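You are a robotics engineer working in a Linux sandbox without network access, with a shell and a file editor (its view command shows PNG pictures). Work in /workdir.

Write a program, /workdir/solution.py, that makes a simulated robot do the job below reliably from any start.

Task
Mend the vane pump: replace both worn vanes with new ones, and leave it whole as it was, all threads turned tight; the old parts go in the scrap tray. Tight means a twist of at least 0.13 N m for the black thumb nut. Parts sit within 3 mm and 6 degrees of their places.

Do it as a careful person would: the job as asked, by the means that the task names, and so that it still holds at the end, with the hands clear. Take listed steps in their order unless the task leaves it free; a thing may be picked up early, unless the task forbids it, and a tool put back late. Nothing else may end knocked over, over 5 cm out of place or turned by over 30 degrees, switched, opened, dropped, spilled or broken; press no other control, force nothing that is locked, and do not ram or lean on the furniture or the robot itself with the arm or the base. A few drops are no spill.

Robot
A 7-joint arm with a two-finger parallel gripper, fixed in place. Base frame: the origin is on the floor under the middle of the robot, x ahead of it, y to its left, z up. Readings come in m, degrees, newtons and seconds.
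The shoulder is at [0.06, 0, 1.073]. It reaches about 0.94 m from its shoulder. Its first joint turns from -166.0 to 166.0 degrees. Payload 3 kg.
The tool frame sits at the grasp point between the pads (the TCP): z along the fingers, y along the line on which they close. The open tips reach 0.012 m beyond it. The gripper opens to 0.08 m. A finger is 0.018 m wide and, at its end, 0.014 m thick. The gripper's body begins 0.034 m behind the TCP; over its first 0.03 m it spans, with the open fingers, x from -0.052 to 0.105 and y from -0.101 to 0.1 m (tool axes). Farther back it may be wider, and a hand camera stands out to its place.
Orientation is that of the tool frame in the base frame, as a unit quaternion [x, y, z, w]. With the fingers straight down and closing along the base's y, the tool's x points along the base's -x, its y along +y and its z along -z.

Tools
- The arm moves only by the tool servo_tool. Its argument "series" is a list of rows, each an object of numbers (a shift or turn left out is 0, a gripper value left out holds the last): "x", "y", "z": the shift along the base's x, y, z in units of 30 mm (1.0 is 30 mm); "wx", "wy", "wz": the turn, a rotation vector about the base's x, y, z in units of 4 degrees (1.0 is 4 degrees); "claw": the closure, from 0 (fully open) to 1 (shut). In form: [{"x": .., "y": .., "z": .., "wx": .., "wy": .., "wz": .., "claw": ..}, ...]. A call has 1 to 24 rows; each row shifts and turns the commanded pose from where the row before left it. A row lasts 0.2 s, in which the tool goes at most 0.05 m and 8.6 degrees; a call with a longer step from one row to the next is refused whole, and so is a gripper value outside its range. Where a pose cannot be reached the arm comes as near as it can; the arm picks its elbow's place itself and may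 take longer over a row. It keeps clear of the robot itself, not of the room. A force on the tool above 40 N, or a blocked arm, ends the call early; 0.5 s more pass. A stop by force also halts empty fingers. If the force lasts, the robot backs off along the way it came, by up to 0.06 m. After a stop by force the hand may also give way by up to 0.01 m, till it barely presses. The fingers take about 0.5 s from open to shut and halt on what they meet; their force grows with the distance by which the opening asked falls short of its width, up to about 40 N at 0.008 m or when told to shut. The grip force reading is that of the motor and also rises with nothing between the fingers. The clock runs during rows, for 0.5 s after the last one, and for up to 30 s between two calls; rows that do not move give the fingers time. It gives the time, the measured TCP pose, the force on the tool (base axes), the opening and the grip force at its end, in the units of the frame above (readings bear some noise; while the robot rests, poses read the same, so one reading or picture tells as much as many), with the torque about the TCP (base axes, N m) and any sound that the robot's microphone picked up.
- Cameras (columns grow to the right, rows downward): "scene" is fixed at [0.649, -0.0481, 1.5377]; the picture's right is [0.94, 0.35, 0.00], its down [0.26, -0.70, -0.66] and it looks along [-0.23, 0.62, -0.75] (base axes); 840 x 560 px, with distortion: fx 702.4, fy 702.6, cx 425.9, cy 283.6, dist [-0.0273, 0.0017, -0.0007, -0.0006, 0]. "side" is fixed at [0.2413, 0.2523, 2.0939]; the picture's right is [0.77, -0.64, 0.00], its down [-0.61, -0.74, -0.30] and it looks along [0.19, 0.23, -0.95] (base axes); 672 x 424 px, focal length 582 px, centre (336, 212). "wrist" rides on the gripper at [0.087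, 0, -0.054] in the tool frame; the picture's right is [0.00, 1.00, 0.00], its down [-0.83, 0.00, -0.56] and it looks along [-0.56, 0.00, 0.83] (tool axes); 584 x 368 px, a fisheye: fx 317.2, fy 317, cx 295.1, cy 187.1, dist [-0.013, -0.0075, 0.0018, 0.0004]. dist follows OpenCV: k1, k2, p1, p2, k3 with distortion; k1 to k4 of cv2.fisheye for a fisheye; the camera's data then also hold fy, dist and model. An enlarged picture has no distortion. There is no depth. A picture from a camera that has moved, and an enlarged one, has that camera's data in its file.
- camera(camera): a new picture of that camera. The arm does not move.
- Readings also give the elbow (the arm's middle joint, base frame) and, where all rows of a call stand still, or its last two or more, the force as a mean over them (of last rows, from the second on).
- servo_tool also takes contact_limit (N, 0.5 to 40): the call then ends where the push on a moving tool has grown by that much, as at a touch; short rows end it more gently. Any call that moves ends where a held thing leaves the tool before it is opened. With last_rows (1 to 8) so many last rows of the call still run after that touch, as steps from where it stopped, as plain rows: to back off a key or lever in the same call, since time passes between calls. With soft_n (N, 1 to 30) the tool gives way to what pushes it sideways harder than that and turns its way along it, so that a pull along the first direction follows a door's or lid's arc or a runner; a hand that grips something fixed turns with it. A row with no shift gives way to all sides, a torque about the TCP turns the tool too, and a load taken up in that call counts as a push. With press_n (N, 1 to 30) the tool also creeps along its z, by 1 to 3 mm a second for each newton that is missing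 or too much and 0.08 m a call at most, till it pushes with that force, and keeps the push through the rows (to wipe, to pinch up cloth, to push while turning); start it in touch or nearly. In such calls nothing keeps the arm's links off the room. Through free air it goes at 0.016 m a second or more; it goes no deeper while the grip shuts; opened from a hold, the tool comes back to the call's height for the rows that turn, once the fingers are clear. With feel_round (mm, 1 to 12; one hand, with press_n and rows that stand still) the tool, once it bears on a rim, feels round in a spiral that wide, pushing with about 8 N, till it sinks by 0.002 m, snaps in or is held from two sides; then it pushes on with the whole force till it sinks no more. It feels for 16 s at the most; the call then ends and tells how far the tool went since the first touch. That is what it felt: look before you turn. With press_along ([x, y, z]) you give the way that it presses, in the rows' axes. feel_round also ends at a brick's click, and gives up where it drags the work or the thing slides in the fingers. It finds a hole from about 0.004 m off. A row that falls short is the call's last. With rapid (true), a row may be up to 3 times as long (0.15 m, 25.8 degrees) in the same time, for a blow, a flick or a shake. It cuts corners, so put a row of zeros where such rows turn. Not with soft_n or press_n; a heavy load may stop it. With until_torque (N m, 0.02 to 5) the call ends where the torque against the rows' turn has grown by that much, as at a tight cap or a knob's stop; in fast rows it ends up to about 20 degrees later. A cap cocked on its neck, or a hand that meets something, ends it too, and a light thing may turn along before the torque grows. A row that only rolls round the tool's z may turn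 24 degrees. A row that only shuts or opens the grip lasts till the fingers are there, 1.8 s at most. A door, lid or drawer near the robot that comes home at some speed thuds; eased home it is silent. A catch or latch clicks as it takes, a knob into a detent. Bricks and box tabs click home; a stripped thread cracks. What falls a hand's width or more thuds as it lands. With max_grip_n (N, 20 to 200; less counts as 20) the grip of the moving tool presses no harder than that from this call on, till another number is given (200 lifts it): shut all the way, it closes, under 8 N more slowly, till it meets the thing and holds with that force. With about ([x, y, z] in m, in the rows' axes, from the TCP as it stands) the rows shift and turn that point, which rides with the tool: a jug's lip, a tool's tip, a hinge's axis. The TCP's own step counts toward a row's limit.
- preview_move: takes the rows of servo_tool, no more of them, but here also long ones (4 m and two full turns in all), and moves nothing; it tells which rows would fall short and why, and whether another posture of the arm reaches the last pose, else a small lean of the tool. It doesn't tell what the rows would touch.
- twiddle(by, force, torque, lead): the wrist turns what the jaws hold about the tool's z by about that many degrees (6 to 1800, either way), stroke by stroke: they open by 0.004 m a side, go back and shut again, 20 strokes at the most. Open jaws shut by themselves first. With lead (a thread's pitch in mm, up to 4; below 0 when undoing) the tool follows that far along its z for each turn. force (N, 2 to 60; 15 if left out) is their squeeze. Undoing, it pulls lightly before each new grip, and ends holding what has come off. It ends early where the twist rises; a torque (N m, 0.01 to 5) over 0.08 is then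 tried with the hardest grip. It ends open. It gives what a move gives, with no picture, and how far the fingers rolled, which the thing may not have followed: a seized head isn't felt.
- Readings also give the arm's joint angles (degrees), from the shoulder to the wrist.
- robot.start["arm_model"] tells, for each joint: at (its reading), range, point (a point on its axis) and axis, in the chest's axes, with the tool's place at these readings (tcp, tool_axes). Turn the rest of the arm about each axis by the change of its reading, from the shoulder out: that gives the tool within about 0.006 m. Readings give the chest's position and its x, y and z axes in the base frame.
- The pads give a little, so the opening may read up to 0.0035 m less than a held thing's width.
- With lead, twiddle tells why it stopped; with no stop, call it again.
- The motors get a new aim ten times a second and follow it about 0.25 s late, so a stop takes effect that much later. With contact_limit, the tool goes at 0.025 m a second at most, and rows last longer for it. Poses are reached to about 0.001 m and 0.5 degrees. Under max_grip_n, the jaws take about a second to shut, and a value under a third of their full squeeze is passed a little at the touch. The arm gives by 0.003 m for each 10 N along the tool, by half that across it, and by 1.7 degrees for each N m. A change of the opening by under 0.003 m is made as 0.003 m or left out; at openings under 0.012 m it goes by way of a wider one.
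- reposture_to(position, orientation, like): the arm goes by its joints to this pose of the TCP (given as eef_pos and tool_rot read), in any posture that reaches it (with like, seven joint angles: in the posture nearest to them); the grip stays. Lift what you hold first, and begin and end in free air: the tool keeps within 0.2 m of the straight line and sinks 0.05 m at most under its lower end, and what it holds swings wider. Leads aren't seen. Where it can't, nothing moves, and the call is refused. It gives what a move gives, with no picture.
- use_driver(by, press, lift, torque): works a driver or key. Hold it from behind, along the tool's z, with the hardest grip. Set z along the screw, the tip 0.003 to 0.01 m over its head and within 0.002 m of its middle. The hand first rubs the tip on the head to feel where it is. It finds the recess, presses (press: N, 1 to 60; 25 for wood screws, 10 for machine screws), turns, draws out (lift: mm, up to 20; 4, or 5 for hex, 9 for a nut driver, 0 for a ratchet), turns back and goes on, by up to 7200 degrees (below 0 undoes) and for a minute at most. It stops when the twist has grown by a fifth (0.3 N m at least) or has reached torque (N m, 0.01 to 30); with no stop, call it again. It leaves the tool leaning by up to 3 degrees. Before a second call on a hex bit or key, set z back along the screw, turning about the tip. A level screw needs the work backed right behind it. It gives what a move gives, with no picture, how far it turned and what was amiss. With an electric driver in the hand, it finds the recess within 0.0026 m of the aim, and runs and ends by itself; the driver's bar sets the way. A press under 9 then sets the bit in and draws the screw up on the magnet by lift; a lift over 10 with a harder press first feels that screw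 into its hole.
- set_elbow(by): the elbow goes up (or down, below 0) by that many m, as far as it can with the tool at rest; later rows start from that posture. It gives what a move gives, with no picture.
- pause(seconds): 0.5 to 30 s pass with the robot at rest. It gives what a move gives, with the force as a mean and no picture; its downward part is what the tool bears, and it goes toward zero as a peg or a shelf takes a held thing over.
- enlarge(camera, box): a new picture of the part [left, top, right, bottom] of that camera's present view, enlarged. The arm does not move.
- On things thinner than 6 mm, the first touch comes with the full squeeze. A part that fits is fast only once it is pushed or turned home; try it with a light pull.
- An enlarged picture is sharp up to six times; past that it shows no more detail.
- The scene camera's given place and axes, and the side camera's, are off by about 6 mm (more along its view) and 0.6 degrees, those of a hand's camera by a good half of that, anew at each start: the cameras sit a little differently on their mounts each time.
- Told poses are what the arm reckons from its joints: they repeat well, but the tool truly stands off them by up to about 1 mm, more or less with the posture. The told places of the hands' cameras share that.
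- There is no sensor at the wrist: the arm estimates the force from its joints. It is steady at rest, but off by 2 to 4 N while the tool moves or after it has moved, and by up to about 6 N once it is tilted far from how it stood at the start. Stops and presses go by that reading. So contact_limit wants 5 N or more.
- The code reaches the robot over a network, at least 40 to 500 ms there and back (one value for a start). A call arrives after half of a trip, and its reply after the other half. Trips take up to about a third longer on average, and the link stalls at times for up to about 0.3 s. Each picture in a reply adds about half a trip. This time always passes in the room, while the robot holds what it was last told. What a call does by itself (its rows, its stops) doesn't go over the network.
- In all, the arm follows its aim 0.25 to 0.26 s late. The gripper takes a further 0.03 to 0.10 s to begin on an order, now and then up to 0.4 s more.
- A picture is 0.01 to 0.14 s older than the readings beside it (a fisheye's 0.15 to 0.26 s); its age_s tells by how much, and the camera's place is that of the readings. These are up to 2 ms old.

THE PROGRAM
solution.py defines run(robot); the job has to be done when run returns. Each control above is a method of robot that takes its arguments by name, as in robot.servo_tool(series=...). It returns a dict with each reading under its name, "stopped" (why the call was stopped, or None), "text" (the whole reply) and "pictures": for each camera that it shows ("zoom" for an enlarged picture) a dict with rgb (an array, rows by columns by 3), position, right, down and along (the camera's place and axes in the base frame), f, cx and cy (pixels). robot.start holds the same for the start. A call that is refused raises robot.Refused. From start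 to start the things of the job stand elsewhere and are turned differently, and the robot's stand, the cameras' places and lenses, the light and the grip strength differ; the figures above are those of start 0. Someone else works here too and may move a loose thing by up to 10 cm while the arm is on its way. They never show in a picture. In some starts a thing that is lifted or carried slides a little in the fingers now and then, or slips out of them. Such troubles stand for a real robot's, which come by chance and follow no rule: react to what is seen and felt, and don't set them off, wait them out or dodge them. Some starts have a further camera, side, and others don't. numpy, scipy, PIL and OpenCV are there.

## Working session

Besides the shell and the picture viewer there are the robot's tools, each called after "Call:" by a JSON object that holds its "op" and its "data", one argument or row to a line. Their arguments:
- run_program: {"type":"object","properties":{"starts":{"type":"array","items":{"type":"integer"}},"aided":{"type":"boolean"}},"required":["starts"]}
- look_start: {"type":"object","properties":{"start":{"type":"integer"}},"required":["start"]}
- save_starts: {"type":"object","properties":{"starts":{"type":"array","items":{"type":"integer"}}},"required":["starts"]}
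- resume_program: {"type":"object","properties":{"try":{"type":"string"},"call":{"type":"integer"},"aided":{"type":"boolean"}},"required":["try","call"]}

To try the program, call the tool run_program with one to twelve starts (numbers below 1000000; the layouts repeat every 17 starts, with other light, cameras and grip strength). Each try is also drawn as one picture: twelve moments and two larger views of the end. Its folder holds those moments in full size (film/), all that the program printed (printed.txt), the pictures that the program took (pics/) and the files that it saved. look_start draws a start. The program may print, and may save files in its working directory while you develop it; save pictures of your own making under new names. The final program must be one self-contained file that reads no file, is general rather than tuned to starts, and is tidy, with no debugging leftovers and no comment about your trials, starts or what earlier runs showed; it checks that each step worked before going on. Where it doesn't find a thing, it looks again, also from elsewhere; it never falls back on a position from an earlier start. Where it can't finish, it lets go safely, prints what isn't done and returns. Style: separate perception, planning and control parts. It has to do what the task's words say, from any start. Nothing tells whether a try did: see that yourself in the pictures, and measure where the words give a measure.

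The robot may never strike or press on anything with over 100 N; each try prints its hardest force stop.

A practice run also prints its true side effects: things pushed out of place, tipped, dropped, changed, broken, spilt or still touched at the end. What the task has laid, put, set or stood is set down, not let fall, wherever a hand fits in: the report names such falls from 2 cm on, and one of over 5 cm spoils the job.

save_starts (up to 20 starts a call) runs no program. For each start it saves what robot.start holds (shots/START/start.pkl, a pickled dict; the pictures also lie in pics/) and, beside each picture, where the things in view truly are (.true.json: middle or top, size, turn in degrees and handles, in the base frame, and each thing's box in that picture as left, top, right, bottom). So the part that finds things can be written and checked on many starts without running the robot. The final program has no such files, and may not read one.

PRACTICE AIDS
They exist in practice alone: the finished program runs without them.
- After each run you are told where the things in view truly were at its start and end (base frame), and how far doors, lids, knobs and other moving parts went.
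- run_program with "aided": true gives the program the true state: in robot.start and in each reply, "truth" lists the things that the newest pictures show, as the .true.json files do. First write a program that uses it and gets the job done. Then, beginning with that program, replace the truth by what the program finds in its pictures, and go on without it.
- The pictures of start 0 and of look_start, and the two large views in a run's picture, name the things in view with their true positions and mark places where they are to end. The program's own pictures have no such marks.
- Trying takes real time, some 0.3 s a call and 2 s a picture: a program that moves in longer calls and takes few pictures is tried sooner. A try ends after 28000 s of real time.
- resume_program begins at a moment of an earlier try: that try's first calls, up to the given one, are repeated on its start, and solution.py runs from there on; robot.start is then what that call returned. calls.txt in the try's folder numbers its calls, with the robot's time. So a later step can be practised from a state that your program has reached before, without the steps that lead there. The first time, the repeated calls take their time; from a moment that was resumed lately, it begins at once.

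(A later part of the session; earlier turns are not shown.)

```bash
cd /workdir && ls -la . src dev && cat mk.sh && wc -l src/*.py && cat src/00_head.py src/10_geometry.py src/20_models.py
```

```text
.:
total 64
drwxr-xr-x  9 agent agent  4096 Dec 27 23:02 .
drwxr-xr-x 22 root  root   4096 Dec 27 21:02 ..
drwxr-xr-x  2 agent agent  4096 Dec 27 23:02 dev
-rwxr-xr-x  1 agent agent   155 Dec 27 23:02 mk.sh
drwxr-xr-x  2 agent agent  4096 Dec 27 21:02 pics
drwxr-xr-x 26 agent agent  4096 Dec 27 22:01 runs
drwxr-xr-x 19 agent agent  4096 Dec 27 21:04 shots
-rw-r--r--  1 agent agent 21378 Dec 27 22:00 solution.py
drwxr-xr-x  2 agent agent  4096 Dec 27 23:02 src
drwxr-xr-x  3 agent agent  4096 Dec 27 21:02 start0
drwxr-xr-x  2 agent agent  4096 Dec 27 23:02 tmp

dev:
total 124
drwxr-xr-x 2 agent agent 4096 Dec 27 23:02 .
drwxr-xr-x 9 agent agent 4096 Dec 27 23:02 ..
-rw-r--r-- 1 agent agent 3101 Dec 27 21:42 arm0.py
-rw-r--r-- 1 agent agent 3108 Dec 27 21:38 base.py
-rw-r--r-- 1 agent agent 1202 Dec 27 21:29 cal0.py
-rw-r--r-- 1 agent agent 1495 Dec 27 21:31 cal1.py
-rw-r--r-- 1 agent agent 2196 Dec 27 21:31 cal2.py
-rw-r--r-- 1 agent agent 4860 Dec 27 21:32 cal3.py
-rw-r--r-- 1 agent agent 2032 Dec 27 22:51 cal4.py
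-rw-r--r-- 1 agent agent  977 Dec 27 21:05 e1.py
-rw-r--r-- 1 agent agent  961 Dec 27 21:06 e2.py
-rw-r--r-- 1 agent agent 1678 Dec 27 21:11 e3.py
-rw-r--r-- 1 agent agent 3104 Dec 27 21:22 e4.py
-rw-r--r-- 1 agent agent 1462 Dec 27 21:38 e5.py
-rw-r--r-- 1 agent agent 7142 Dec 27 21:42 e6.py
-rw-r--r-- 1 agent agent 7625 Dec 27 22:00 e7.py
-rw-r--r-- 1 agent agent 1426 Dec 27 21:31 fitcore.py
-rw-r--r-- 1 agent agent 1097 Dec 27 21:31 lib.py
-rw-r--r-- 1 agent agent 1026 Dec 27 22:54 lib2.py
-rw-r--r-- 1 agent agent 3672 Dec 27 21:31 measure.py
-rw-r--r-- 1 agent agent  705 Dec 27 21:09 mont.py
-rw-r--r-- 1 agent agent 1124 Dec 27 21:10 ortho0.py
-rw-r--r-- 1 agent agent  630 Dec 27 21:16 pp.py
-rw-r--r-- 1 agent agent 1316 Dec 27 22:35 shots.py
-rw-r--r-- 1 agent agent  752 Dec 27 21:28 showlog.py
-rw-r--r-- 1 agent agent 2030 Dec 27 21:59 trace.py
-rw-r--r-- 1 agent agent 5121 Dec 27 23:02 trace2.py

src:
total 108
drwxr-xr-x 2 agent agent  4096 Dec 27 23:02 .
drwxr-xr-x 9 agent agent  4096 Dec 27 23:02 ..
-rw-r--r-- 1 agent agent   322 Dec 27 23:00 00_head.py
-rw-r--r-- 1 agent agent 10329 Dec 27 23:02 10_geometry.py
-rw-r--r-- 1 agent agent  6954 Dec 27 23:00 20_models.py
-rw-r--r-- 1 agent agent 13099 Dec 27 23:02 30_vision.py
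-rw-r--r-- 1 agent agent  8237 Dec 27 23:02 40_bench.py
-rw-r--r-- 1 agent agent 13338 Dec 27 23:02 50_planning.py
-rw-r--r-- 1 agent agent  6506 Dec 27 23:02 60_control.py
-rw-r--r-- 1 agent agent 21863 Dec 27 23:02 70_job.py
#!/bin/bash
# mk.sh [dev files...]: builds solution.py
cd /workdir; cat src/*.py "$@" > solution.py; python -m py_compile solution.py && wc -l solution.py
   10 src/00_head.py
  251 src/10_geometry.py
  130 src/20_models.py
  233 src/30_vision.py
  152 src/40_bench.py
  235 src/50_planning.py
  140 src/60_control.py
  497 src/70_job.py
 1648 total
"""Mends the vane pump: takes it apart, swaps the two worn vanes for new ones and builds it up again."""

from collections import namedtuple
from functools import cached_property
from itertools import product

import cv2
import numpy as np
from scipy.spatial import ConvexHull
from scipy.spatial.transform import Rotation
# ======================================================================================
# Geometry: poses are 4 x 4 matrices, lengths are in mm and angles in degrees
# ======================================================================================

X, Y, Z = np.eye(3)
NO_POINTS = np.zeros((0, 3))


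def pose(position=(0, 0, 0), rotation=None):
    matrix = np.eye(4)
    matrix[:3, 3] = position
    if rotation is not None:
        matrix[:3, :3] = rotation
    return matrix


def turn(axis, degrees):
    return Rotation.from_rotvec(np.asarray(axis, float) * degrees, degrees=True).as_matrix()


def nudge(values):
    """The pose of a shift (three values) and a rotation vector (three more)."""
    return pose(values[:3], turn(values[3:], 1.0))


def flat(x, y, z, yaw=0.0):
    return pose((x, y, z), turn(Z, yaw))


def shifted(frame, shift):
    return pose(shift) @ frame


def inverse(frame):
    return pose(-frame[:3, :3].T @ frame[:3, 3], frame[:3, :3].T)


def apply(frame, points):
    return np.asarray(points, float) @ frame[:3, :3].T + frame[:3, 3]


def place(frame):
    return frame[:3, 3].copy()


def unit(vector):
    return vector / np.maximum(np.linalg.norm(vector, axis=-1, keepdims=True), 1e-9)


def heading(vector):
    return float(np.degrees(np.arctan2(vector[1], vector[0])))


def wrap(degrees, period=360.0):
    return (degrees + period / 2) % period - period / 2


def angle_between(a, b):
    return float(np.degrees(np.arccos(np.clip(unit(a) @ unit(b), -1, 1))))


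def difference(target, source):
    """The shift and the rotation vector that take source to target."""
    rotation = Rotation.from_matrix(target[:3, :3] @ source[:3, :3].T)
    return place(target) - place(source), rotation.as_rotvec(degrees=True)


def swing(a, b):
    """The smallest rotation that takes direction a to direction b."""
    axis = np.cross(a, b)
    if np.linalg.norm(axis) < 1e-6:
        axis = np.cross(a, [0.6, 0.8, 0.0])
    return turn(unit(axis), angle_between(a, b))


def farthest(points, count):
    """So many of the points, spread evenly."""
    chosen, distances = [], np.linalg.norm(points, axis=1)
    for _ in range(count):
        chosen.append(points[distances.argmax()])
        distances = np.minimum(distances, np.linalg.norm(points - chosen[-1], axis=1))
    return np.array(chosen)


def fingers_down(position, yaw):
    """The tool pointing down, with its x axis (the camera's side) towards the heading yaw."""
    return pose(position, turn(Z, yaw) @ np.diag([1.0, -1.0, -1.0]))


# Plane figures are functions that give a point's signed distance from the outline.

def circle(x, y, radius):
    return lambda p: np.hypot(p[..., 0] - x, p[..., 1] - y) - radius


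def box(x0, x1, y0, y1):
    return lambda p: np.maximum(np.maximum(x0 - p[..., 0], p[..., 0] - x1),
                                np.maximum(y0 - p[..., 1], p[..., 1] - y1))


def hull(points):
    sides = ConvexHull(np.asarray(points, float)).equations
    return lambda p: (p @ sides[:, :2].T + sides[:, 2]).max(axis=-1)


def arc(x, y, radius, count=36):
    angles = np.linspace(0, 2 * np.pi, count, endpoint=False)
    return [(x + radius * np.cos(a), y + radius * np.sin(a)) for a in angles]


def rounded_box(half_x, half_y, radius):
    return hull([point for x in (-1, 1) for y in (-1, 1)
                 for point in arc(x * (half_x - radius), y * (half_y - radius), radius)])


def union(*figures):
    return lambda p: np.min([figure(p) for figure in figures], axis=0)


def common(*figures):
    return lambda p: np.max([figure(p) for figure in figures], axis=0)


def cut(figure, *holes):
    return lambda p: np.max([figure(p)] + [-hole(p) for hole in holes], axis=0)


class Prism:
    """A plane figure drawn out from height z0 to z1; rims names the edges that show."""

    def __init__(self, figure, z0, z1, rims="top bottom sides", spacing=1.5):
        self.figure, self.z0, self.z1, self.rims, self.spacing = figure, z0, z1, rims, spacing
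        coarse = self._grid(np.array([-110.0, -110.0]), np.array([110.0, 110.0]), 1.0)
        near = coarse[figure(coarse) < 1.0]
        low, high = near.min(axis=0) - 1.0, near.max(axis=0) + 1.0
        self.step = 0.2 if (high - low).max() < 60 else 0.4
        grid = self._grid(low, high, self.step)
        contours = cv2.findContours((figure(grid) < 0).astype(np.uint8), cv2.RETR_LIST, cv2.CHAIN_APPROX_NONE)[0]
        self.loops = [self._snap(grid[c[:, 0, 1], c[:, 0, 0]]) for c in contours]
        self.stride = max(1, round(spacing / self.step))
        outline = np.vstack([points for points, _ in self.loops])
        self.low, self.high = np.append(outline.min(axis=0), z0), np.append(outline.max(axis=0), z1)

    @staticmethod
    def _grid(low, high, step):
        return np.stack(np.meshgrid(np.arange(low[0], high[0], step), np.arange(low[1], high[1], step)), -1)

    def _snap(self, points):
        for _ in range(3):
            normals = unit(np.stack([self.figure(points + d) - self.figure(points - d) for d in 0.01 * np.eye(2)], -1))
            points = points - normals * self.figure(points)[:, None]
        return points, normals

    def distance(self, points):
        height = points[..., 2]
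        return np.maximum(self.figure(points[..., :2]), np.maximum(self.z0 - height, height - self.z1))

    def surface(self, spacing):
        """Points all over the prism's faces."""
        grid = self._grid(self.low + spacing / 3, self.high, spacing).reshape(-1, 2)
        face = grid[self.figure(grid) < 0]
        wall = np.vstack([points[::max(1, int(spacing / self.step))] for points, _ in self.loops])
        heights = np.linspace(self.z0, self.z1, 2 + int((self.z1 - self.z0) / spacing))
        layers = [(face, self.z0), (face, self.z1)] + [(wall, z) for z in heights]
        return np.vstack([np.column_stack([points, np.full(len(points), z)]) for points, z in layers])

    def rim_samples(self):
        """Points on the upper and lower rims, with their tangents and outward directions."""
        samples = [np.zeros((0, 9))]
        for points, normals in self.loops:
            p, n = points[self.stride // 2::self.stride], normals[self.stride // 2::self.stride]
            one = np.ones(len(p))
            for name, height, side in (("top", self.z1, 1), ("bottom", self.z0, -1)):
                if name in self.rims:
                    samples.append(np.column_stack([p, height * one, -n[:, 1], n[:, 0], 0 * one, n, side * one]))
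        return np.vstack(samples)

    def side_samples(self, eye):
        """The same for the lines along which the walls turn away from the eye."""
        samples = [np.zeros((0, 9))]
        if "sides" in self.rims:
            heights = np.arange(self.z0 + self.spacing / 2, self.z1, self.spacing)
            for points, normals in self.loops:
                facing = np.sum(normals * (eye[:2] - points), axis=1) > 0
                for i in np.flatnonzero(facing != np.roll(facing, 1)):
                    middle, outward = (points[i] + points[i - 1]) / 2, unit(normals[i] + normals[i - 1])
                    samples.append(np.array([[*middle, z, 0, 0, 1, *outward, 0] for z in heights]).reshape(-1, 9))
        return np.vstack(samples)

    def blocks(self, starts, ends):
        """Which of the straight lines from starts to ends pass through the prism."""
        rays = ends - starts
        safe = np.where(np.abs(rays) < 1e-9, 1e-9, rays)
        a, b = (self.low - starts) / safe, (self.high - starts) / safe
        enter = np.maximum(np.minimum(a, b).max(axis=1), 0.0)
        leave = np.minimum(np.maximum(a, b).min(axis=1), 1.0)
        hit = enter < leave
        if hit.any():
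            along = enter[hit, None] + (leave - enter)[hit, None] * np.linspace(0.01, 0.99, 14)
            inside = self.figure(starts[hit, None, :2] + along[..., None] * rays[hit, None, :2]) < 0
            hit[hit] = inside.any(axis=1)
        return hit


class Shape:
    """A rigid thing made of prisms."""

    SIDES = unit(np.random.default_rng(0).normal(size=(400, 3))).astype(np.float32)

    def __init__(self, *prisms):
        self.prisms = prisms
        rims = np.vstack([prism.rim_samples() for prism in prisms])
        self.rims = rims[self.distance(rims[:, :3] + rims[:, 6:] * [0.3, 0.3, -0.3]) > 0]
        self.skin = self.surface(1.2)
        self.hull = self.skin[ConvexHull(self.skin).vertices]
        self.radius = np.linalg.norm(self.hull, axis=1).max()
        self.spread_points = farthest(self.skin, 60)
        inside = np.random.default_rng(0).uniform(self.hull.min(axis=0), self.hull.max(axis=0), (2000, 3))
        self.inside = inside[self.distance(inside) < -0.5][:32]
        self._outlines = np.full((len(self.SIDES), 64, 6), np.nan, np.float32)

    def surface(self, spacing):
        points = np.vstack([prism.surface(spacing) for prism in self.prisms])
        return points[self.distance(points) > -0.3]

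    def distance(self, points):
        return np.min([prism.distance(points) for prism in self.prisms], axis=0)

    def blocks(self, starts, ends):
        hit = np.zeros(len(starts), bool)
        for prism in self.prisms:
            hit[~hit] = prism.blocks(starts[~hit], ends[~hit])
        return hit

    def edges(self, eye):
        """Points (and their tangents) on the edges that an eye, given in the shape's frame, sees."""
        samples = np.vstack([self.rims] + [prism.side_samples(eye) for prism in self.prisms])
        points, outward = samples[:, :3], samples[:, 6:].copy()
        sight = eye - points
        faces = (np.sum(outward[:, :2] * sight[:, :2], axis=1) > 0) | (outward[:, 2] * sight[:, 2] >= 0)
        outward[self.distance(points + outward * 0.3) < 0, 2] *= -1
        off = points + outward * 0.3
        return samples[faces & ~self.blocks(off, np.broadcast_to(eye, off.shape)), :6]

    def outlines(self, eyes):
        """A few such points for each of many eyes, taken from the nearest of a fixed set of sides."""
        sides = (eyes @ self.SIDES.T).argmax(axis=1)
        for side in np.unique(sides[np.isnan(self._outlines[sides, 0, 0])]):
            edges = self.edges(self.SIDES[side] * (150.0 + self.radius))
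            self._outlines[side] = edges[np.linspace(0, len(edges) - 1, self._outlines.shape[1]).astype(int)]
        return self._outlines[sides]


# ======================================================================================
# Models: the shapes and colours of the things, and where they are held.
# The work frame has its origin on the bench under the pump's middle, x along the line of
# the two studs and the pump's label towards -y. A loose part's origin is in its middle.
# ======================================================================================

STUD_X, STUD_TOP, ROTOR_Y, TRAY_FLOOR = 42.0, 68.5, -11.5, 4.0


def colour(red=(-0.2, 0.2), blue=(-0.25, 0.25), bright=(0, 300)):
    """A test for pixels that are given as log(red / green), log(blue / green) and brightness."""
    low, high = np.array([red, blue, bright]).T
    return lambda pixels: ((pixels >= low) & (pixels <= high)).all(axis=-1)


def either(*tests):
    return lambda pixels: np.any([test(pixels) for test in tests], axis=0)


MAT = colour(red=(-1.0, -0.2), bright=(25, 300))
BRASS = colour(red=(-0.15, 0.4), blue=(-3.0, -0.5))
ORANGE = colour(red=(0.36, 1.0), blue=(-1.3, -0.35))
RED = colour(red=(0.7, 3.0), blue=(-0.35, 0.5))
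WHITE = colour(bright=(115, 300))
BRIGHT_STEEL = colour(bright=(60, 300))
DARK_STEEL = either(colour(bright=(0, 150)), colour(red=(-1.0, 0.2), bright=(0, 75)))
BLACK = either(colour(red=(-0.2, 0.6), blue=(-0.4, 0.4), bright=(0, 78)), colour(red=(-1.0, 0.6), bright=(0, 42)))

HOLES = [circle(side * STUD_X, 0, 3.25) for side in (-1, 1)]
FLANGE = union(common(circle(0, 0, 32), box(-60, 60, -29.6, 29.6)), box(-STUD_X, STUD_X, -7, 7),
               circle(STUD_X, 0, 9), circle(-STUD_X, 0, 9))


def base_prisms():
    """The plate with its screws and label, and the disc."""
    screws = [Prism(cut(circle(x, y, 4.6), circle(x, y, 2.2)), 6, 10, "top") for x in (-66, 66) for y in (-66, 52)]
    return [Prism(box(-75, 75, -75, 60.4), 0, 6, "top", 3), Prism(box(-35, 35, -72.3, -61.2), 6, 6.4, "top"),
            Prism(circle(0, 0, 56.4), 6, 16, "top", 3), *screws]


def rotor_prisms():
    """The slotted rotor, its shaft and the studs."""
    return [Prism(cut(circle(0, ROTOR_Y, 14), box(-20, 20, ROTOR_Y - 2.25, ROTOR_Y + 2.25)), 16, 45.7),
            Prism(circle(0, ROTOR_Y, 3.8), 16, 57.6, "top sides"),
            *[Prism(circle(side * STUD_X, 0, 3), 16, STUD_TOP, "sides") for side in (-1, 1)]]


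def ring_prisms(z=0.0):
    return [Prism(cut(FLANGE, circle(0, 0, 26), *HOLES), z - 15, z + 15)]


def cover_prisms(z=0.0):
    return [Prism(cut(FLANGE, *HOLES), z - 9, z - 1), Prism(circle(0, ROTOR_Y, 10), z - 1, z + 8.6)]


def baffle_prisms(z=0.0):
    prisms = [Prism(box(-22, 22, -23, 23), z + 5, z + 7, "top sides")]
    for side in (-1, 1):
        ear = hull(arc(side * STUD_X, 0, 9) + [(side * 22, -23), (side * 22, 23)])
        prisms += [Prism(cut(ear, *HOLES), z - 7, z - 5),
                   Prism(box(side * 21 - 1, side * 21 + 1, -23, 23), z - 7, z + 5, "sides")]
    return prisms


def nut_prisms(x=0.0, z=0.0):
    return [Prism(cut(circle(x, 0, 7.4), circle(x, 0, 3.2)), z - 12, z + 3, spacing=1),
            Prism(cut(circle(x, 0, 11), circle(x, 0, 3.2)), z + 3, z + 12, spacing=1)]


class Kind:
    """What is known of a sort of thing.

    ups are the directions of the thing that may point up when it rests, alike the turns that leave it
    as it is. grip is the tool's pose and the width between the pads with which it is fitted; pinches
    are the places (point, closing direction, width) where it can be picked up however it lies. Let go
    with a tilt of up to steady degrees, it comes to stand upright.
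    """

    def __init__(self, name, prisms, tint=None, ups=(Z,), alike=(), grip=None, pinches=(), steady=45.0):
        self.name, self.shape, self.tint, self.ups = name, Shape(*prisms), tint, ups
        self.alike = [np.eye(4)] + [pose(rotation=turn(axis, degrees)) for axis, degrees in alike]
        self.round = len(alike) > 3
        self.grip, self.pinches, self.steady = grip, pinches, steady


HALF_TURNS = [(X, 180), (Y, 180), (Z, 180)]
RING_Z, COVER_Z, BAFFLE_Z, NUT_Z, VANE_Z = 31.0, 55.0, 61.0, 68.0, 30.5

NUT = Kind("thumb nut", nut_prisms(), BLACK, (Z, X, X, -Z), [(Z, degrees) for degrees in range(30, 360, 30)],
           (fingers_down((0, 0, 12), 0), 22.0), [((0, 0, 7.5), Y, 22.0)], 13.0)
BAFFLE = Kind("oil baffle", baffle_prisms(), BRASS, (Z, Z, -Z, Y), [(Z, 180)],
              (fingers_down((0, 0, 7.5), 0), 46.0), [((0, 0, 6), Y, 46.0), ((21, 0, 0), Y, 46.0)])
COVER = Kind("end cover", cover_prisms(), BRIGHT_STEEL, (Z, Z, -Z), [],
             (fingers_down((0, 0, 4.5), 0), 59.2),
             [((0, 0, -5), Y, 59.2), ((0, ROTOR_Y, 4), X, 20.0), ((0, ROTOR_Y, 4), Y, 20.0),
              ((0, 22, -5), Z, 8.0), ((STUD_X, 0, -5), Y, 18.0), ((-STUD_X, 0, -5), Y, 18.0)])
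RING = Kind("stator ring", ring_prisms(), DARK_STEEL, (Z, Z, Z, Y), HALF_TURNS,
            (fingers_down((0, 0, 7), 0), 59.2),
            [((0, 0, 4), Y, 59.2), ((0, 25, 0), Z, 30.0), ((STUD_X, 0, 5), Y, 18.0)])
WORN_VANE, NEW_VANE = [
    Kind(name, [Prism(box(-8.5, 8.5, -2, 2), -14.5, 14.5, spacing=1)], tint, (Z, Y, Y, X), HALF_TURNS,
         (fingers_down((11.2, 0, 12.8), 0), 4.0),
         [((0, 0, 10), Y, 4.0), ((5, 0, 0), Y, 4.0), ((0, 0, 10), X, 17.0), ((0, 0, 0), Z, 29.0)], 2.0)
    for name, tint in (("worn vane", BLACK), ("new vane", ORANGE))]
TRAY = Kind("scrap tray", [Prism(cut(rounded_box(64.5, 49, 9.5), rounded_box(61.5, 46, 6.5)), -12, 12, spacing=3),
                           Prism(rounded_box(62, 46.5, 7), -12, TRAY_FLOOR - 12, "")], RED, alike=[(Z, 180)])
RACK = Kind("vane rack", [Prism(box(-48, 48, -20, 20), -7, -3, "top"), Prism(box(-48, 48, 2.4, 12), -3, 7),
                          Prism(box(-48, 48, -12, -2.4), -3, 7)], WHITE, alike=[(Z, 180)])
BASE = Kind("pump body", base_prisms() + rotor_prisms())
WHOLE_PUMP = Kind("pump", base_prisms() + ring_prisms(RING_Z) + cover_prisms(COVER_Z) + baffle_prisms(BAFFLE_Z)
                  + nut_prisms(STUD_X, NUT_Z) + nut_prisms(-STUD_X, NUT_Z))


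# The hand, as points in the tool frame: a pad's face, a finger with the jaws shut, and the body with its camera.
PAD = np.array([(x, 0.0, z) for x in np.arange(-8.0, 8.1) for z in np.arange(-7.5, 11.6)])
FINGER_PRISM = Prism(hull([(0, 12), (14, 12), (15, -6), (27, -40), (12, -40), (0, -8)]), -9, 9)
FINGER, FINGER_SKIN = [FINGER_PRISM.surface(spacing)[:, [2, 0, 1]] for spacing in (2.5, 1.2)]
CAMERA_PRISM = Prism(hull([(-52, -44), (-32, -34), (32, -34), (96, -48), (106, -61), (106, -105), (-52, -105)]), -45, 45)
HAND_BODY = np.vstack([Prism(box(-32, 32, -101, 101), -105, -34).surface(12.0),
                       Prism(circle(0, 0, 55), -260, -105).surface(18.0), CAMERA_PRISM.surface(10.0)[:, [0, 2, 1]]])
CAMERA_PLACE, CAMERA_AXIS = np.array([87.0, 0.0, -54.0]), unit(np.array([-0.56, 0.0, 0.83]))
WRIST_BALL = 65.0 * Shape.SIDES[:80]
FULL_OPENING = 80.0


def both_fingers(gap, points=FINGER):
    one = points + Y * gap / 2
    return np.vstack([one, one * [1, -1, 1]])
```

```bash
cd /workdir && cat src/30_vision.py src/40_bench.py
```

```text
# ======================================================================================
# Perception, first part: fitting models to pictures
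# ======================================================================================

class View:
    """A pinhole picture and the camera's pose in the work frame."""

    WAYS = 8

    def __init__(self, picture, frame):
        self.frame = frame
        self.f, self.centre = float(picture["f"]), np.array([picture["cx"], picture["cy"]], np.float32)
        rgb = picture["rgb"].astype(np.float32) + 4.0
        self.size = np.array(rgb.shape[1::-1])
        self.tone = cv2.GaussianBlur(np.sqrt(rgb), (0, 0), 0.9)
        red, green, blue = np.moveaxis(self.tone ** 2, 2, 0)
        self.colours = np.dstack([np.log(red / green), np.log(blue / green), np.max([red, green, blue], axis=0)])
        self._masks = {}
        self._cell = max(2, round(self.f / 60))
        self.hide_behind(NO_POINTS)

    def mask(self, tint):
        if tint not in self._masks:
            self._masks[tint] = tint(self.colours)
        return self._masks[tint]

    def project(self, points):
        """The pixels of points that are given in the camera's frame."""
        return self.f * points[..., :2] / np.maximum(points[..., 2:], 1.0) + self.centre

    def pixels(self, points):
        """The rows and columns of such points, and whether they lie in the picture."""
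        exact = self.project(points) + 0.5
        inside = (exact[..., 0] > 3) & (exact[..., 0] < self.size[0] - 3)
        inside &= (exact[..., 1] > 3) & (exact[..., 1] < self.size[1] - 3) & (points[..., 2] > 20)
        return (exact[..., 1] * inside).astype(np.int32), (exact[..., 0] * inside).astype(np.int32), inside

    def visible(self, points):
        """The same, and whether nothing known stands in front of them."""
        rows, columns, inside = self.pixels(points)
        return rows, columns, inside & (points[..., 2] < self._depth[rows // self._cell, columns // self._cell] + 4)

    def hide_behind(self, surface):
        """Takes note of the surfaces (points in the work frame) that may hide what is looked for."""
        points = apply(inverse(self.frame), surface)
        rows, columns, inside = self.pixels(points)
        depth = np.full(self.size[::-1] // self._cell + 1, 1e5, np.float32)
        np.minimum.at(depth, (rows[inside] // self._cell, columns[inside] // self._cell), points[inside, 2])
        self._depth = cv2.morphologyEx(depth, cv2.MORPH_OPEN, np.ones((3, 3), np.uint8))

    def ray(self, pixel):
        return self.frame[:3, :3] @ unit(np.append((pixel - self.centre) / self.f, 1.0))

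    def on_level(self, pixel, height):
        ray = self.ray(pixel)
        return place(self.frame) + ray * (height - self.frame[2, 3]) / ray[2]

    def blobs(self, tint, least):
        """The middles of the patches of a colour that have at least so many pixels, largest first."""
        _, _, stats, middles = cv2.connectedComponentsWithStats(self.mask(tint).astype(np.uint8))
        areas = stats[1:, cv2.CC_STAT_AREA]
        return [middles[1 + i] for i in np.argsort(-areas) if areas[i] >= least]

    @cached_property
    def edge_distances(self):
        """For each of several directions, every pixel's distance from the nearest edge that runs that way."""
        across, down = cv2.Sobel(self.tone, cv2.CV_32F, 1, 0) / 8, cv2.Sobel(self.tone, cv2.CV_32F, 0, 1) / 8
        channel = np.hypot(across, down).argmax(axis=2)[..., None]
        across, down = [np.take_along_axis(slope, channel, 2)[..., 0] for slope in (across, down)]
        least = 1000 * max(0.05, 2.2 * np.median(np.hypot(across, down)))
        edges = cv2.Canny((1000 * across).astype(np.int16), (1000 * down).astype(np.int16), least, 1.6 * least,
                          L2gradient=True) > 0
        ways = np.arctan2(across, -down) * self.WAYS / np.pi
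        return np.array([cv2.distanceTransform((~edges | (np.abs(wrap(ways - way, self.WAYS)) > 0.9)).astype(np.uint8),
                                               cv2.DIST_L2, 3) for way in range(self.WAYS)])

    def find_edges(self, pixels, normals, reach):
        """How far along its normal the likeliest edge lies from each pixel, and how strong it is."""
        steps = np.arange(-reach - 1.5, reach + 1.51, 0.5)
        profile = 0.0
        for aside in (-2.4, -1.2, 0.0, 1.2, 2.4):
            at = (pixels + normals[:, ::-1] * [aside, -aside])[:, None] + normals[:, None] * steps[:, None]
            profile = profile + cv2.remap(self.tone, at.astype(np.float32), None, cv2.INTER_LINEAR,
                                          borderMode=cv2.BORDER_REPLICATE) / 5
        slopes = np.linalg.norm(profile[:, 3:] - profile[:, :-3], axis=2) / 1.5
        before, here, after = slopes[:, :-2], slopes[:, 1:-1], slopes[:, 2:]
        offsets = ((steps[3:] + steps[:-3]) / 2)[1:-1]
        strengths = here * (here >= before) * (here > after)
        best = (strengths / (strengths + 0.25) * np.exp(-(offsets / reach) ** 2)).argmax(axis=1)
        chosen = np.arange(len(pixels)), best
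        bend = np.minimum((before - 2 * here + after)[chosen], -1e-6)
        return offsets[best] + np.clip(0.25 * (before - after)[chosen] / bend, -0.25, 0.25), strengths[chosen]


def agreement(kind, view, poses, tolerance, edges=None):
    """How well each of many poses agrees with a view, from 0 to 1, given a tolerance in mm."""
    local = (inverse(view.frame) @ poses).astype(np.float32)
    turns, shifts = local[:, :3, :3].transpose(0, 2, 1), local[:, None, :3, 3]
    if edges is None:
        edges = kind.shape.outlines(-(shifts @ local[:, :3, :3])[:, 0])
    points, tangents = edges[..., :3] @ turns + shifts, edges[..., 3:] @ turns
    along = tangents[..., :2] * points[..., 2:] - points[..., :2] * tangents[..., 2:]
    ways = np.rint(np.arctan2(along[..., 1], along[..., 0]) * (View.WAYS / np.pi)).astype(np.int32)
    rows, columns, seen = view.visible(points)
    slack = 1.0 + tolerance * view.f / np.maximum(points[..., 2], 1.0)
    hits, chance = [np.exp(-(view.edge_distances[(ways + by) % View.WAYS, rows, columns] / slack) ** 2)
                    for by in (0, View.WAYS // 2)]
    score = np.sum(hits * (1 - 0.4 * chance) * seen, axis=1) / (0.8 * seen.sum(axis=1) + 0.2 * seen.shape[1])
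    if kind.tint:
        rows, columns, seen = view.visible(kind.shape.inside.astype(np.float32) @ turns + shifts)
        share = (np.sum(view.mask(kind.tint)[rows, columns] & seen, axis=1) + 0.5) / (seen.sum(axis=1) + 1.0)
        score *= np.minimum(0.15 + 1.1 * share, 1.0)
    return score


def match(kind, views, poses, tolerance):
    """The agreement of each of many poses with all the views."""
    batches = np.array_split(poses, 1 + len(poses) // 2000)
    return np.concatenate([np.mean([agreement(kind, view, batch, tolerance) for view in views], axis=0)
                           for batch in batches])


def score(kind, views, frame):
    """The agreement of a single pose, taken closely."""
    return float(np.mean([agreement(kind, view, frame[None], 0.6,
                                    kind.shape.edges(place(inverse(frame) @ view.frame))[None]) for view in views]))


def distinct(kind, poses, scores, count, apart):
    """The best of the poses that lie so many mm apart from each other."""
    order = np.argsort(-scores)[:3000]
    marks = (np.eye(3)[2 if kind.round else 0:] * kind.shape.radius / 2) @ poses[order, :3, :3].transpose(0, 2, 1)
    marks = np.hstack([poses[order, :3, 3], marks.reshape(len(order), -1)])
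    chosen, free = [], np.ones(len(order), bool)
    while free.any() and len(chosen) < count:
        chosen.append(free.argmax())
        free &= np.linalg.norm(marks - marks[chosen[-1]], axis=1) > apart
    return poses[order[chosen]]


def jitter(poses, changes):
    """The poses, each shifted and turned about its own origin by a row of six changes."""
    moved = poses.copy()
    moved[:, :3, 3] += changes[:, :3]
    moved[:, :3, :3] = Rotation.from_rotvec(changes[:, 3:], degrees=True).as_matrix() @ poses[:, :3, :3]
    return moved


def climb(kind, views, guesses, freedom, count, coarse=4.0):
    """Improves the most promising of many guesses by random steps, and gives the best few results."""
    random = np.random.default_rng(len(guesses))
    steps = np.array(freedom) * np.repeat([0.6, 45.0 / kind.shape.radius], 3)
    poses = distinct(kind, guesses, match(kind, views, guesses, coarse), 120, 1.5 * coarse)
    for tolerance in np.geomspace(coarse, 1.0, 12):
        changes = random.normal(size=(len(poses), 30, 6)) * random.uniform(0.2, 1.0, (30, 1)) * steps * tolerance
        changes[:, 0] = 0
        tries = jitter(np.repeat(poses, 30, axis=0), changes.reshape(-1, 6))
        scores = match(kind, views, tries, tolerance).reshape(-1, 30)
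        poses = tries.reshape(-1, 30, 4, 4)[np.arange(len(poses)), scores.argmax(axis=1)]
    return distinct(kind, poses, scores.max(axis=1), count, 4.0)


def fit_edges(shape, views, frames, spread, reaches):
    """Finds the values for which frames(values), the shape's pose in each camera, lays its edges on those seen.

    spread tells how far each value is expected to lie from zero, reaches how far (mm) each round looks.
    """
    spread = np.array(spread, float)
    values = np.zeros(len(spread))
    for reach in reaches:
        slopes, errors = [np.diag(1 / spread)], [-values / spread]
        varied = zip(*[frames(values + step) for step in 0.01 * np.eye(len(values))])
        for view, frame, others in zip(views, frames(values), varied):
            edges = shape.edges(place(inverse(frame)))
            edges = edges[view.visible(apply(frame, edges[:, :3]))[2]]
            if len(edges) < 8:
                continue
            points = apply(frame, edges[:, :3])
            pixels, scale = view.project(points), view.f / np.median(points[:, 2])
            normals = unit(view.project(apply(frame, edges[:, :3] + 0.1 * edges[:, 3:])) - pixels)[:, ::-1] * [-1, 1]
            offsets, strengths = view.find_edges(pixels, normals, 1.0 + reach * scale)
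            weights = strengths / (strengths + 0.15) / np.hypot(1.0, offsets / (0.3 + 0.3 * reach * scale))
            weights *= (strengths > 0.05) * 40.0 / (scale * np.sqrt(len(edges)))
            moves = [np.sum((view.project(apply(other, edges[:, :3])) - pixels) * normals, axis=1) for other in others]
            slopes.append(np.transpose(moves) / 0.01 * weights[:, None])
            errors.append(offsets * weights)
        values = values + np.linalg.lstsq(np.vstack(slopes), np.concatenate(errors), rcond=None)[0]
    return values


def refine(kind, views, frame, spread, reaches=(3, 2, 1.5, 1, 0.7, 0.5)):
    """The pose near frame that fits the views best; spread is how far it may shift and turn."""
    def moved(values):
        return jitter(frame[None], values[None])[0]

    return moved(fit_edges(kind.shape, views, lambda values: [inverse(view.frame) @ moved(values) for view in views],
                           spread, reaches))


def camera_pose(picture):
    axes = Rotation.from_matrix(np.column_stack([picture["right"], picture["down"], picture["along"]]))
    return pose(1000.0 * np.array(picture["position"]), axes.as_matrix())


def spot_pump(view, heights):
    """Looks for the whole pump under every brass patch of a view; gives its best pose and the score."""
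    guesses = [flat(*view.on_level(middle, height + BAFFLE_Z + 4) - Z * (BAFFLE_Z + 4), yaw)
               for middle in view.blobs(BRASS, 30)[:12] for height in heights for yaw in range(0, 360, 6)]
    if not guesses:
        return None, 0.0
    poses = [refine(WHOLE_PUMP, [view], frame, [10, 10, 30, 0.01, 0.01, 5])
             for frame in climb(WHOLE_PUMP, [view], np.array(guesses), [1, 1, 1, 0, 0, 1], 6, coarse=6.0)]
    return max(((frame, score(WHOLE_PUMP, [view], frame)) for frame in poses), key=lambda found: found[1])


def calibrate(views, guess):
    """Fits the pump's pose, and the error of the hand camera's told pose, to views from several sides."""
    changes = np.random.default_rng(0).normal(size=(4000, 6)) * [12, 12, 14, 0, 0, 2]
    guesses = jitter(np.array([guess, guess @ flat(0, 0, 0, 180)] * 2000), changes)
    alone = [refine(WHOLE_PUMP, [view], climb(WHOLE_PUMP, [view], guesses, [1, 1, 1, 0, 0, 1], 1)[0],
                    [5, 5, 5, 0.01, 0.01, 2]) for view in views]
    relations = np.vstack([np.hstack([np.eye(3), -view.frame[:3, :3]]) for view in views] + [0.1 * np.eye(6)[3:]])
    rough = np.linalg.lstsq(relations, np.concatenate([*map(place, alone), np.zeros(3)]), rcond=None)[0]
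    pump = flat(*rough[:3], heading(np.sum([frame[:3, 0] for frame in alone], axis=0)))

    def frames(values):
        return [inverse(view.frame @ pose(rough[3:]) @ nudge(values[6:])) @ pump @ nudge(values[:6]) for view in views]

    values = fit_edges(WHOLE_PUMP.shape, views, frames, [4, 4, 4, 0.02, 0.02, 2, 4, 4, 4, 0.4, 0.4, 0.4],
                       (3, 3, 2, 1.5, 1, 0.7, 0.5, 0.5))
    return pump @ nudge(values[:6]), pose(rough[3:]) @ nudge(values[6:])


# ======================================================================================
# Perception, second part: what stands where on the bench
# ======================================================================================

class Thing:
    """A thing on the bench: its pose (None while unknown) and whether that can be relied on without a look."""

    def __init__(self, kind, frame=None):
        self.kind, self.pose, self.sure = kind, frame, frame is not None

    def is_at(self, seat, shift=1.5, degrees=3.0):
        offset = np.abs(place(self.pose) - place(seat))
        return (offset < shift).all() and self.turned_from(seat) < degrees

    def turned_from(self, seat):
        if self.kind.round:
            return angle_between(self.pose[:3, 2], seat[:3, 2])
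        return min(np.linalg.norm(difference(self.pose @ alike, seat)[1]) for alike in self.kind.alike)


class Relief:
    """Heights over the bench, in cells of 1 mm: as they are, and with every thing grown by a margin."""

    CORNER, CELLS = np.array([-560.0, -400.0]), np.array([1120, 800])

    def __init__(self, heights):
        self.close = cv2.dilate(heights, np.ones((3, 3), np.uint8))
        self.grown = cv2.dilate(self.close, np.ones((13, 13), np.uint8))

    @classmethod
    def cells(cls, points):
        columns, rows = np.moveaxis(np.clip(points[..., :2] - cls.CORNER, 0, cls.CELLS - 1).astype(np.int32), -1, 0)
        return rows, columns

    @classmethod
    def grid(cls, spacing):
        steps = [corner + np.arange(spacing / 2, count, spacing) for corner, count in zip(cls.CORNER, cls.CELLS)]
        return np.stack(np.meshgrid(*steps, [0.0]), -1)[:, :, 0]

    def depth(self, points, grown=False):
        """How far a set of points (or each of many sets) reaches into the relief."""
        return ((self.grown if grown else self.close)[self.cells(points)] - points[..., 2]).max(axis=-1)


class Bench:
    """The known things, the bare mat and what else stands around it."""

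    LEAN, TALLEST = 0.45, 280.0

    def __init__(self):
        self.things = []
        self.mat = np.zeros(Relief.CELLS[::-1], bool)
        self.walls = np.zeros(Relief.CELLS[::-1], np.float32)

    def add(self, kind, frame=None):
        self.things.append(Thing(kind, frame))
        return self.things[-1]

    def others(self, thing):
        return [other for other in self.things if other is not thing and other.pose is not None]

    def surface(self, without=None):
        return np.vstack([NO_POINTS] + [apply(t.pose, t.kind.shape.skin) for t in self.others(without)])

    def relief(self, without=None):
        heights, points = self.walls.copy(), self.surface(without)
        np.maximum.at(heights, Relief.cells(points), points[:, 2])
        return Relief(heights)

    def map_ground(self, views, shoulder):
        """Marks the bare mat; what hides the mat further from the robot counts as a wall that leans back."""
        spacing = 4
        grid = Relief.grid(spacing)
        mat, seen = np.zeros((2, *grid.shape[:2]), bool)
        for view in views:
            rows, columns, visible = view.visible(apply(inverse(view.frame), grid))
            seen |= visible
            mat |= visible & view.mask(MAT)[rows, columns]
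        known = self.relief().grown[Relief.cells(grid)] > 0
        mat = cv2.morphologyEx(mat.astype(np.uint8), cv2.MORPH_OPEN, np.ones((3, 3), np.uint8))
        mat = cv2.morphologyEx(mat | known, cv2.MORPH_CLOSE, np.ones((7, 7), np.uint8))
        self.mat = cv2.resize(mat, Relief.CELLS, interpolation=cv2.INTER_NEAREST) > 0
        behind = np.any([self.mat[Relief.cells(shoulder + share * (grid - shoulder))]
                         for share in np.arange(0.4, 1.0, 0.02)], axis=0)
        inwards = spacing * cv2.distanceTransform((behind & (mat == 0)).astype(np.uint8), cv2.DIST_L2, 5)
        near_seen = cv2.dilate((seen & (mat == 0)).astype(np.uint8), np.ones((15, 15), np.uint8))
        self.walls = cv2.resize(np.minimum(inwards / self.LEAN, self.TALLEST) * near_seen, Relief.CELLS)

    def search(self, thing, views, centre, radius, count, extra=()):
        """The poses within radius of centre at which the views may show the thing, likeliest first."""
        kind, relief, random = thing.kind, self.relief(thing), np.random.default_rng(len(views) + int(radius))
        spots = centre + random.uniform(-radius, radius, (40000, 3))
        spots[:, 2] = relief.close[Relief.cells(spots)] * (random.random(len(spots)) < 0.7) + 10
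        weights = self._evidence(kind, views, spots) * (self.walls[Relief.cells(spots)] < 60) + 1e-9
        guesses = self._resting(kind, spots[random.choice(len(spots), 50000, p=weights / weights.sum())], relief, random)
        guesses = np.concatenate([guesses, np.reshape(extra, (-1, 4, 4))])
        twins = [place(other.pose) for other in self.others(thing) if other.kind is kind]
        for twin in twins:
            guesses = guesses[np.linalg.norm(guesses[:, :3, 3] - twin, axis=1) > 12]
        freedom = [1, 1, 1, 1, 1, 1] if kind.grip else [1, 1, 0, 0, 0, 1]
        found = [self.fit(kind, views, frame)
                 for frame in climb(kind, views, guesses, freedom, 3 * count, min(1.5 + radius / 30, 5.0))]
        found = [(frame, value) for frame, value in found if apply(frame, kind.shape.hull)[:, 2].min() > -3
                 and all(np.linalg.norm(place(frame) - twin) > 6 for twin in twins)]
        best = []
        for frame, value in sorted(found, key=lambda pair: -pair[1]):
            if all(np.linalg.norm(place(frame) - place(other)) > 15 for other, _ in best):
                best.append((frame, value))
        return best[:count]

    @staticmethod
    def _evidence(kind, views, spots):
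        """How much of the kind's colour the views show around each spot."""
        total, seen = np.zeros((2, len(spots)))
        for view in views:
            points = apply(inverse(view.frame), spots)
            width = 1 + int(kind.shape.radius * view.f / np.median(np.abs(points[:, 2])))
            rows, columns, inside = view.pixels(points)
            share = cv2.blur(view.mask(kind.tint).astype(np.float32), (width, width))[rows, columns]
            total, seen = total + inside * np.log(np.clip(share, 0.002, 0.4)), seen + inside
        return np.exp(total / np.maximum(seen, 1)) * (seen > 0)

    @staticmethod
    def _resting(kind, spots, relief, random):
        """A pose over each spot, in one of the ways that the kind may lie or lean there."""
        count = len(spots)
        loose = 1.0 if kind.grip else 0.0
        poses = np.array([pose(rotation=swing(up, Z)) for up in kind.ups])[random.integers(len(kind.ups), size=count)]
        tilts = random.normal(size=(count, 2)) * random.choice([0, 0, 12, 30], (count, 1)) * loose
        poses = jitter(poses, np.column_stack([spots, np.zeros((count, 2)), random.uniform(0, 360, count)]))
        poses = jitter(poses, np.column_stack([np.zeros((count, 3)), tilts, np.zeros(count)]))
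        points = kind.shape.spread_points @ poses[:, :3, :3].transpose(0, 2, 1) + poses[:, None, :3, 3]
        on_mat, on_top = -points[..., 2].min(axis=1), relief.depth(points)
        poses[:, 2, 3] += on_mat + (on_top - on_mat) * np.minimum(random.uniform(0, 2, count), 1.0) * loose
        return poses

    @staticmethod
    def fit(kind, views, guess):
        """The best pose near a guess, level if the views allow it, and its score."""
        free = refine(kind, views, guess, [3, 3, 3, 6, 6, 8]) if kind.grip else guess
        if kind.round:
            free = pose(place(free), turn(Z, heading(free[:3, 2])) @ turn(Y, angle_between(free[:3, 2], Z)))
        up = max((free[:3, :3] @ alike[:3, :3] @ up for alike in kind.alike for up in kind.ups), key=lambda v: v[2])
        level = refine(kind, views, pose(place(free), swing(up, Z) @ free[:3, :3]), [3, 3, 2, 0.01, 0.01, 6])
        if kind.round and abs(level[2, 2]) > 0.9:
            level = pose(place(level), swing(Z, Z * np.sign(level[2, 2])))
        free_score, level_score = score(kind, views, free), score(kind, views, level)
        if angle_between(up, Z) < 7 and level_score > free_score - 0.04:
            return level, level_score
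        return free, free_score
```

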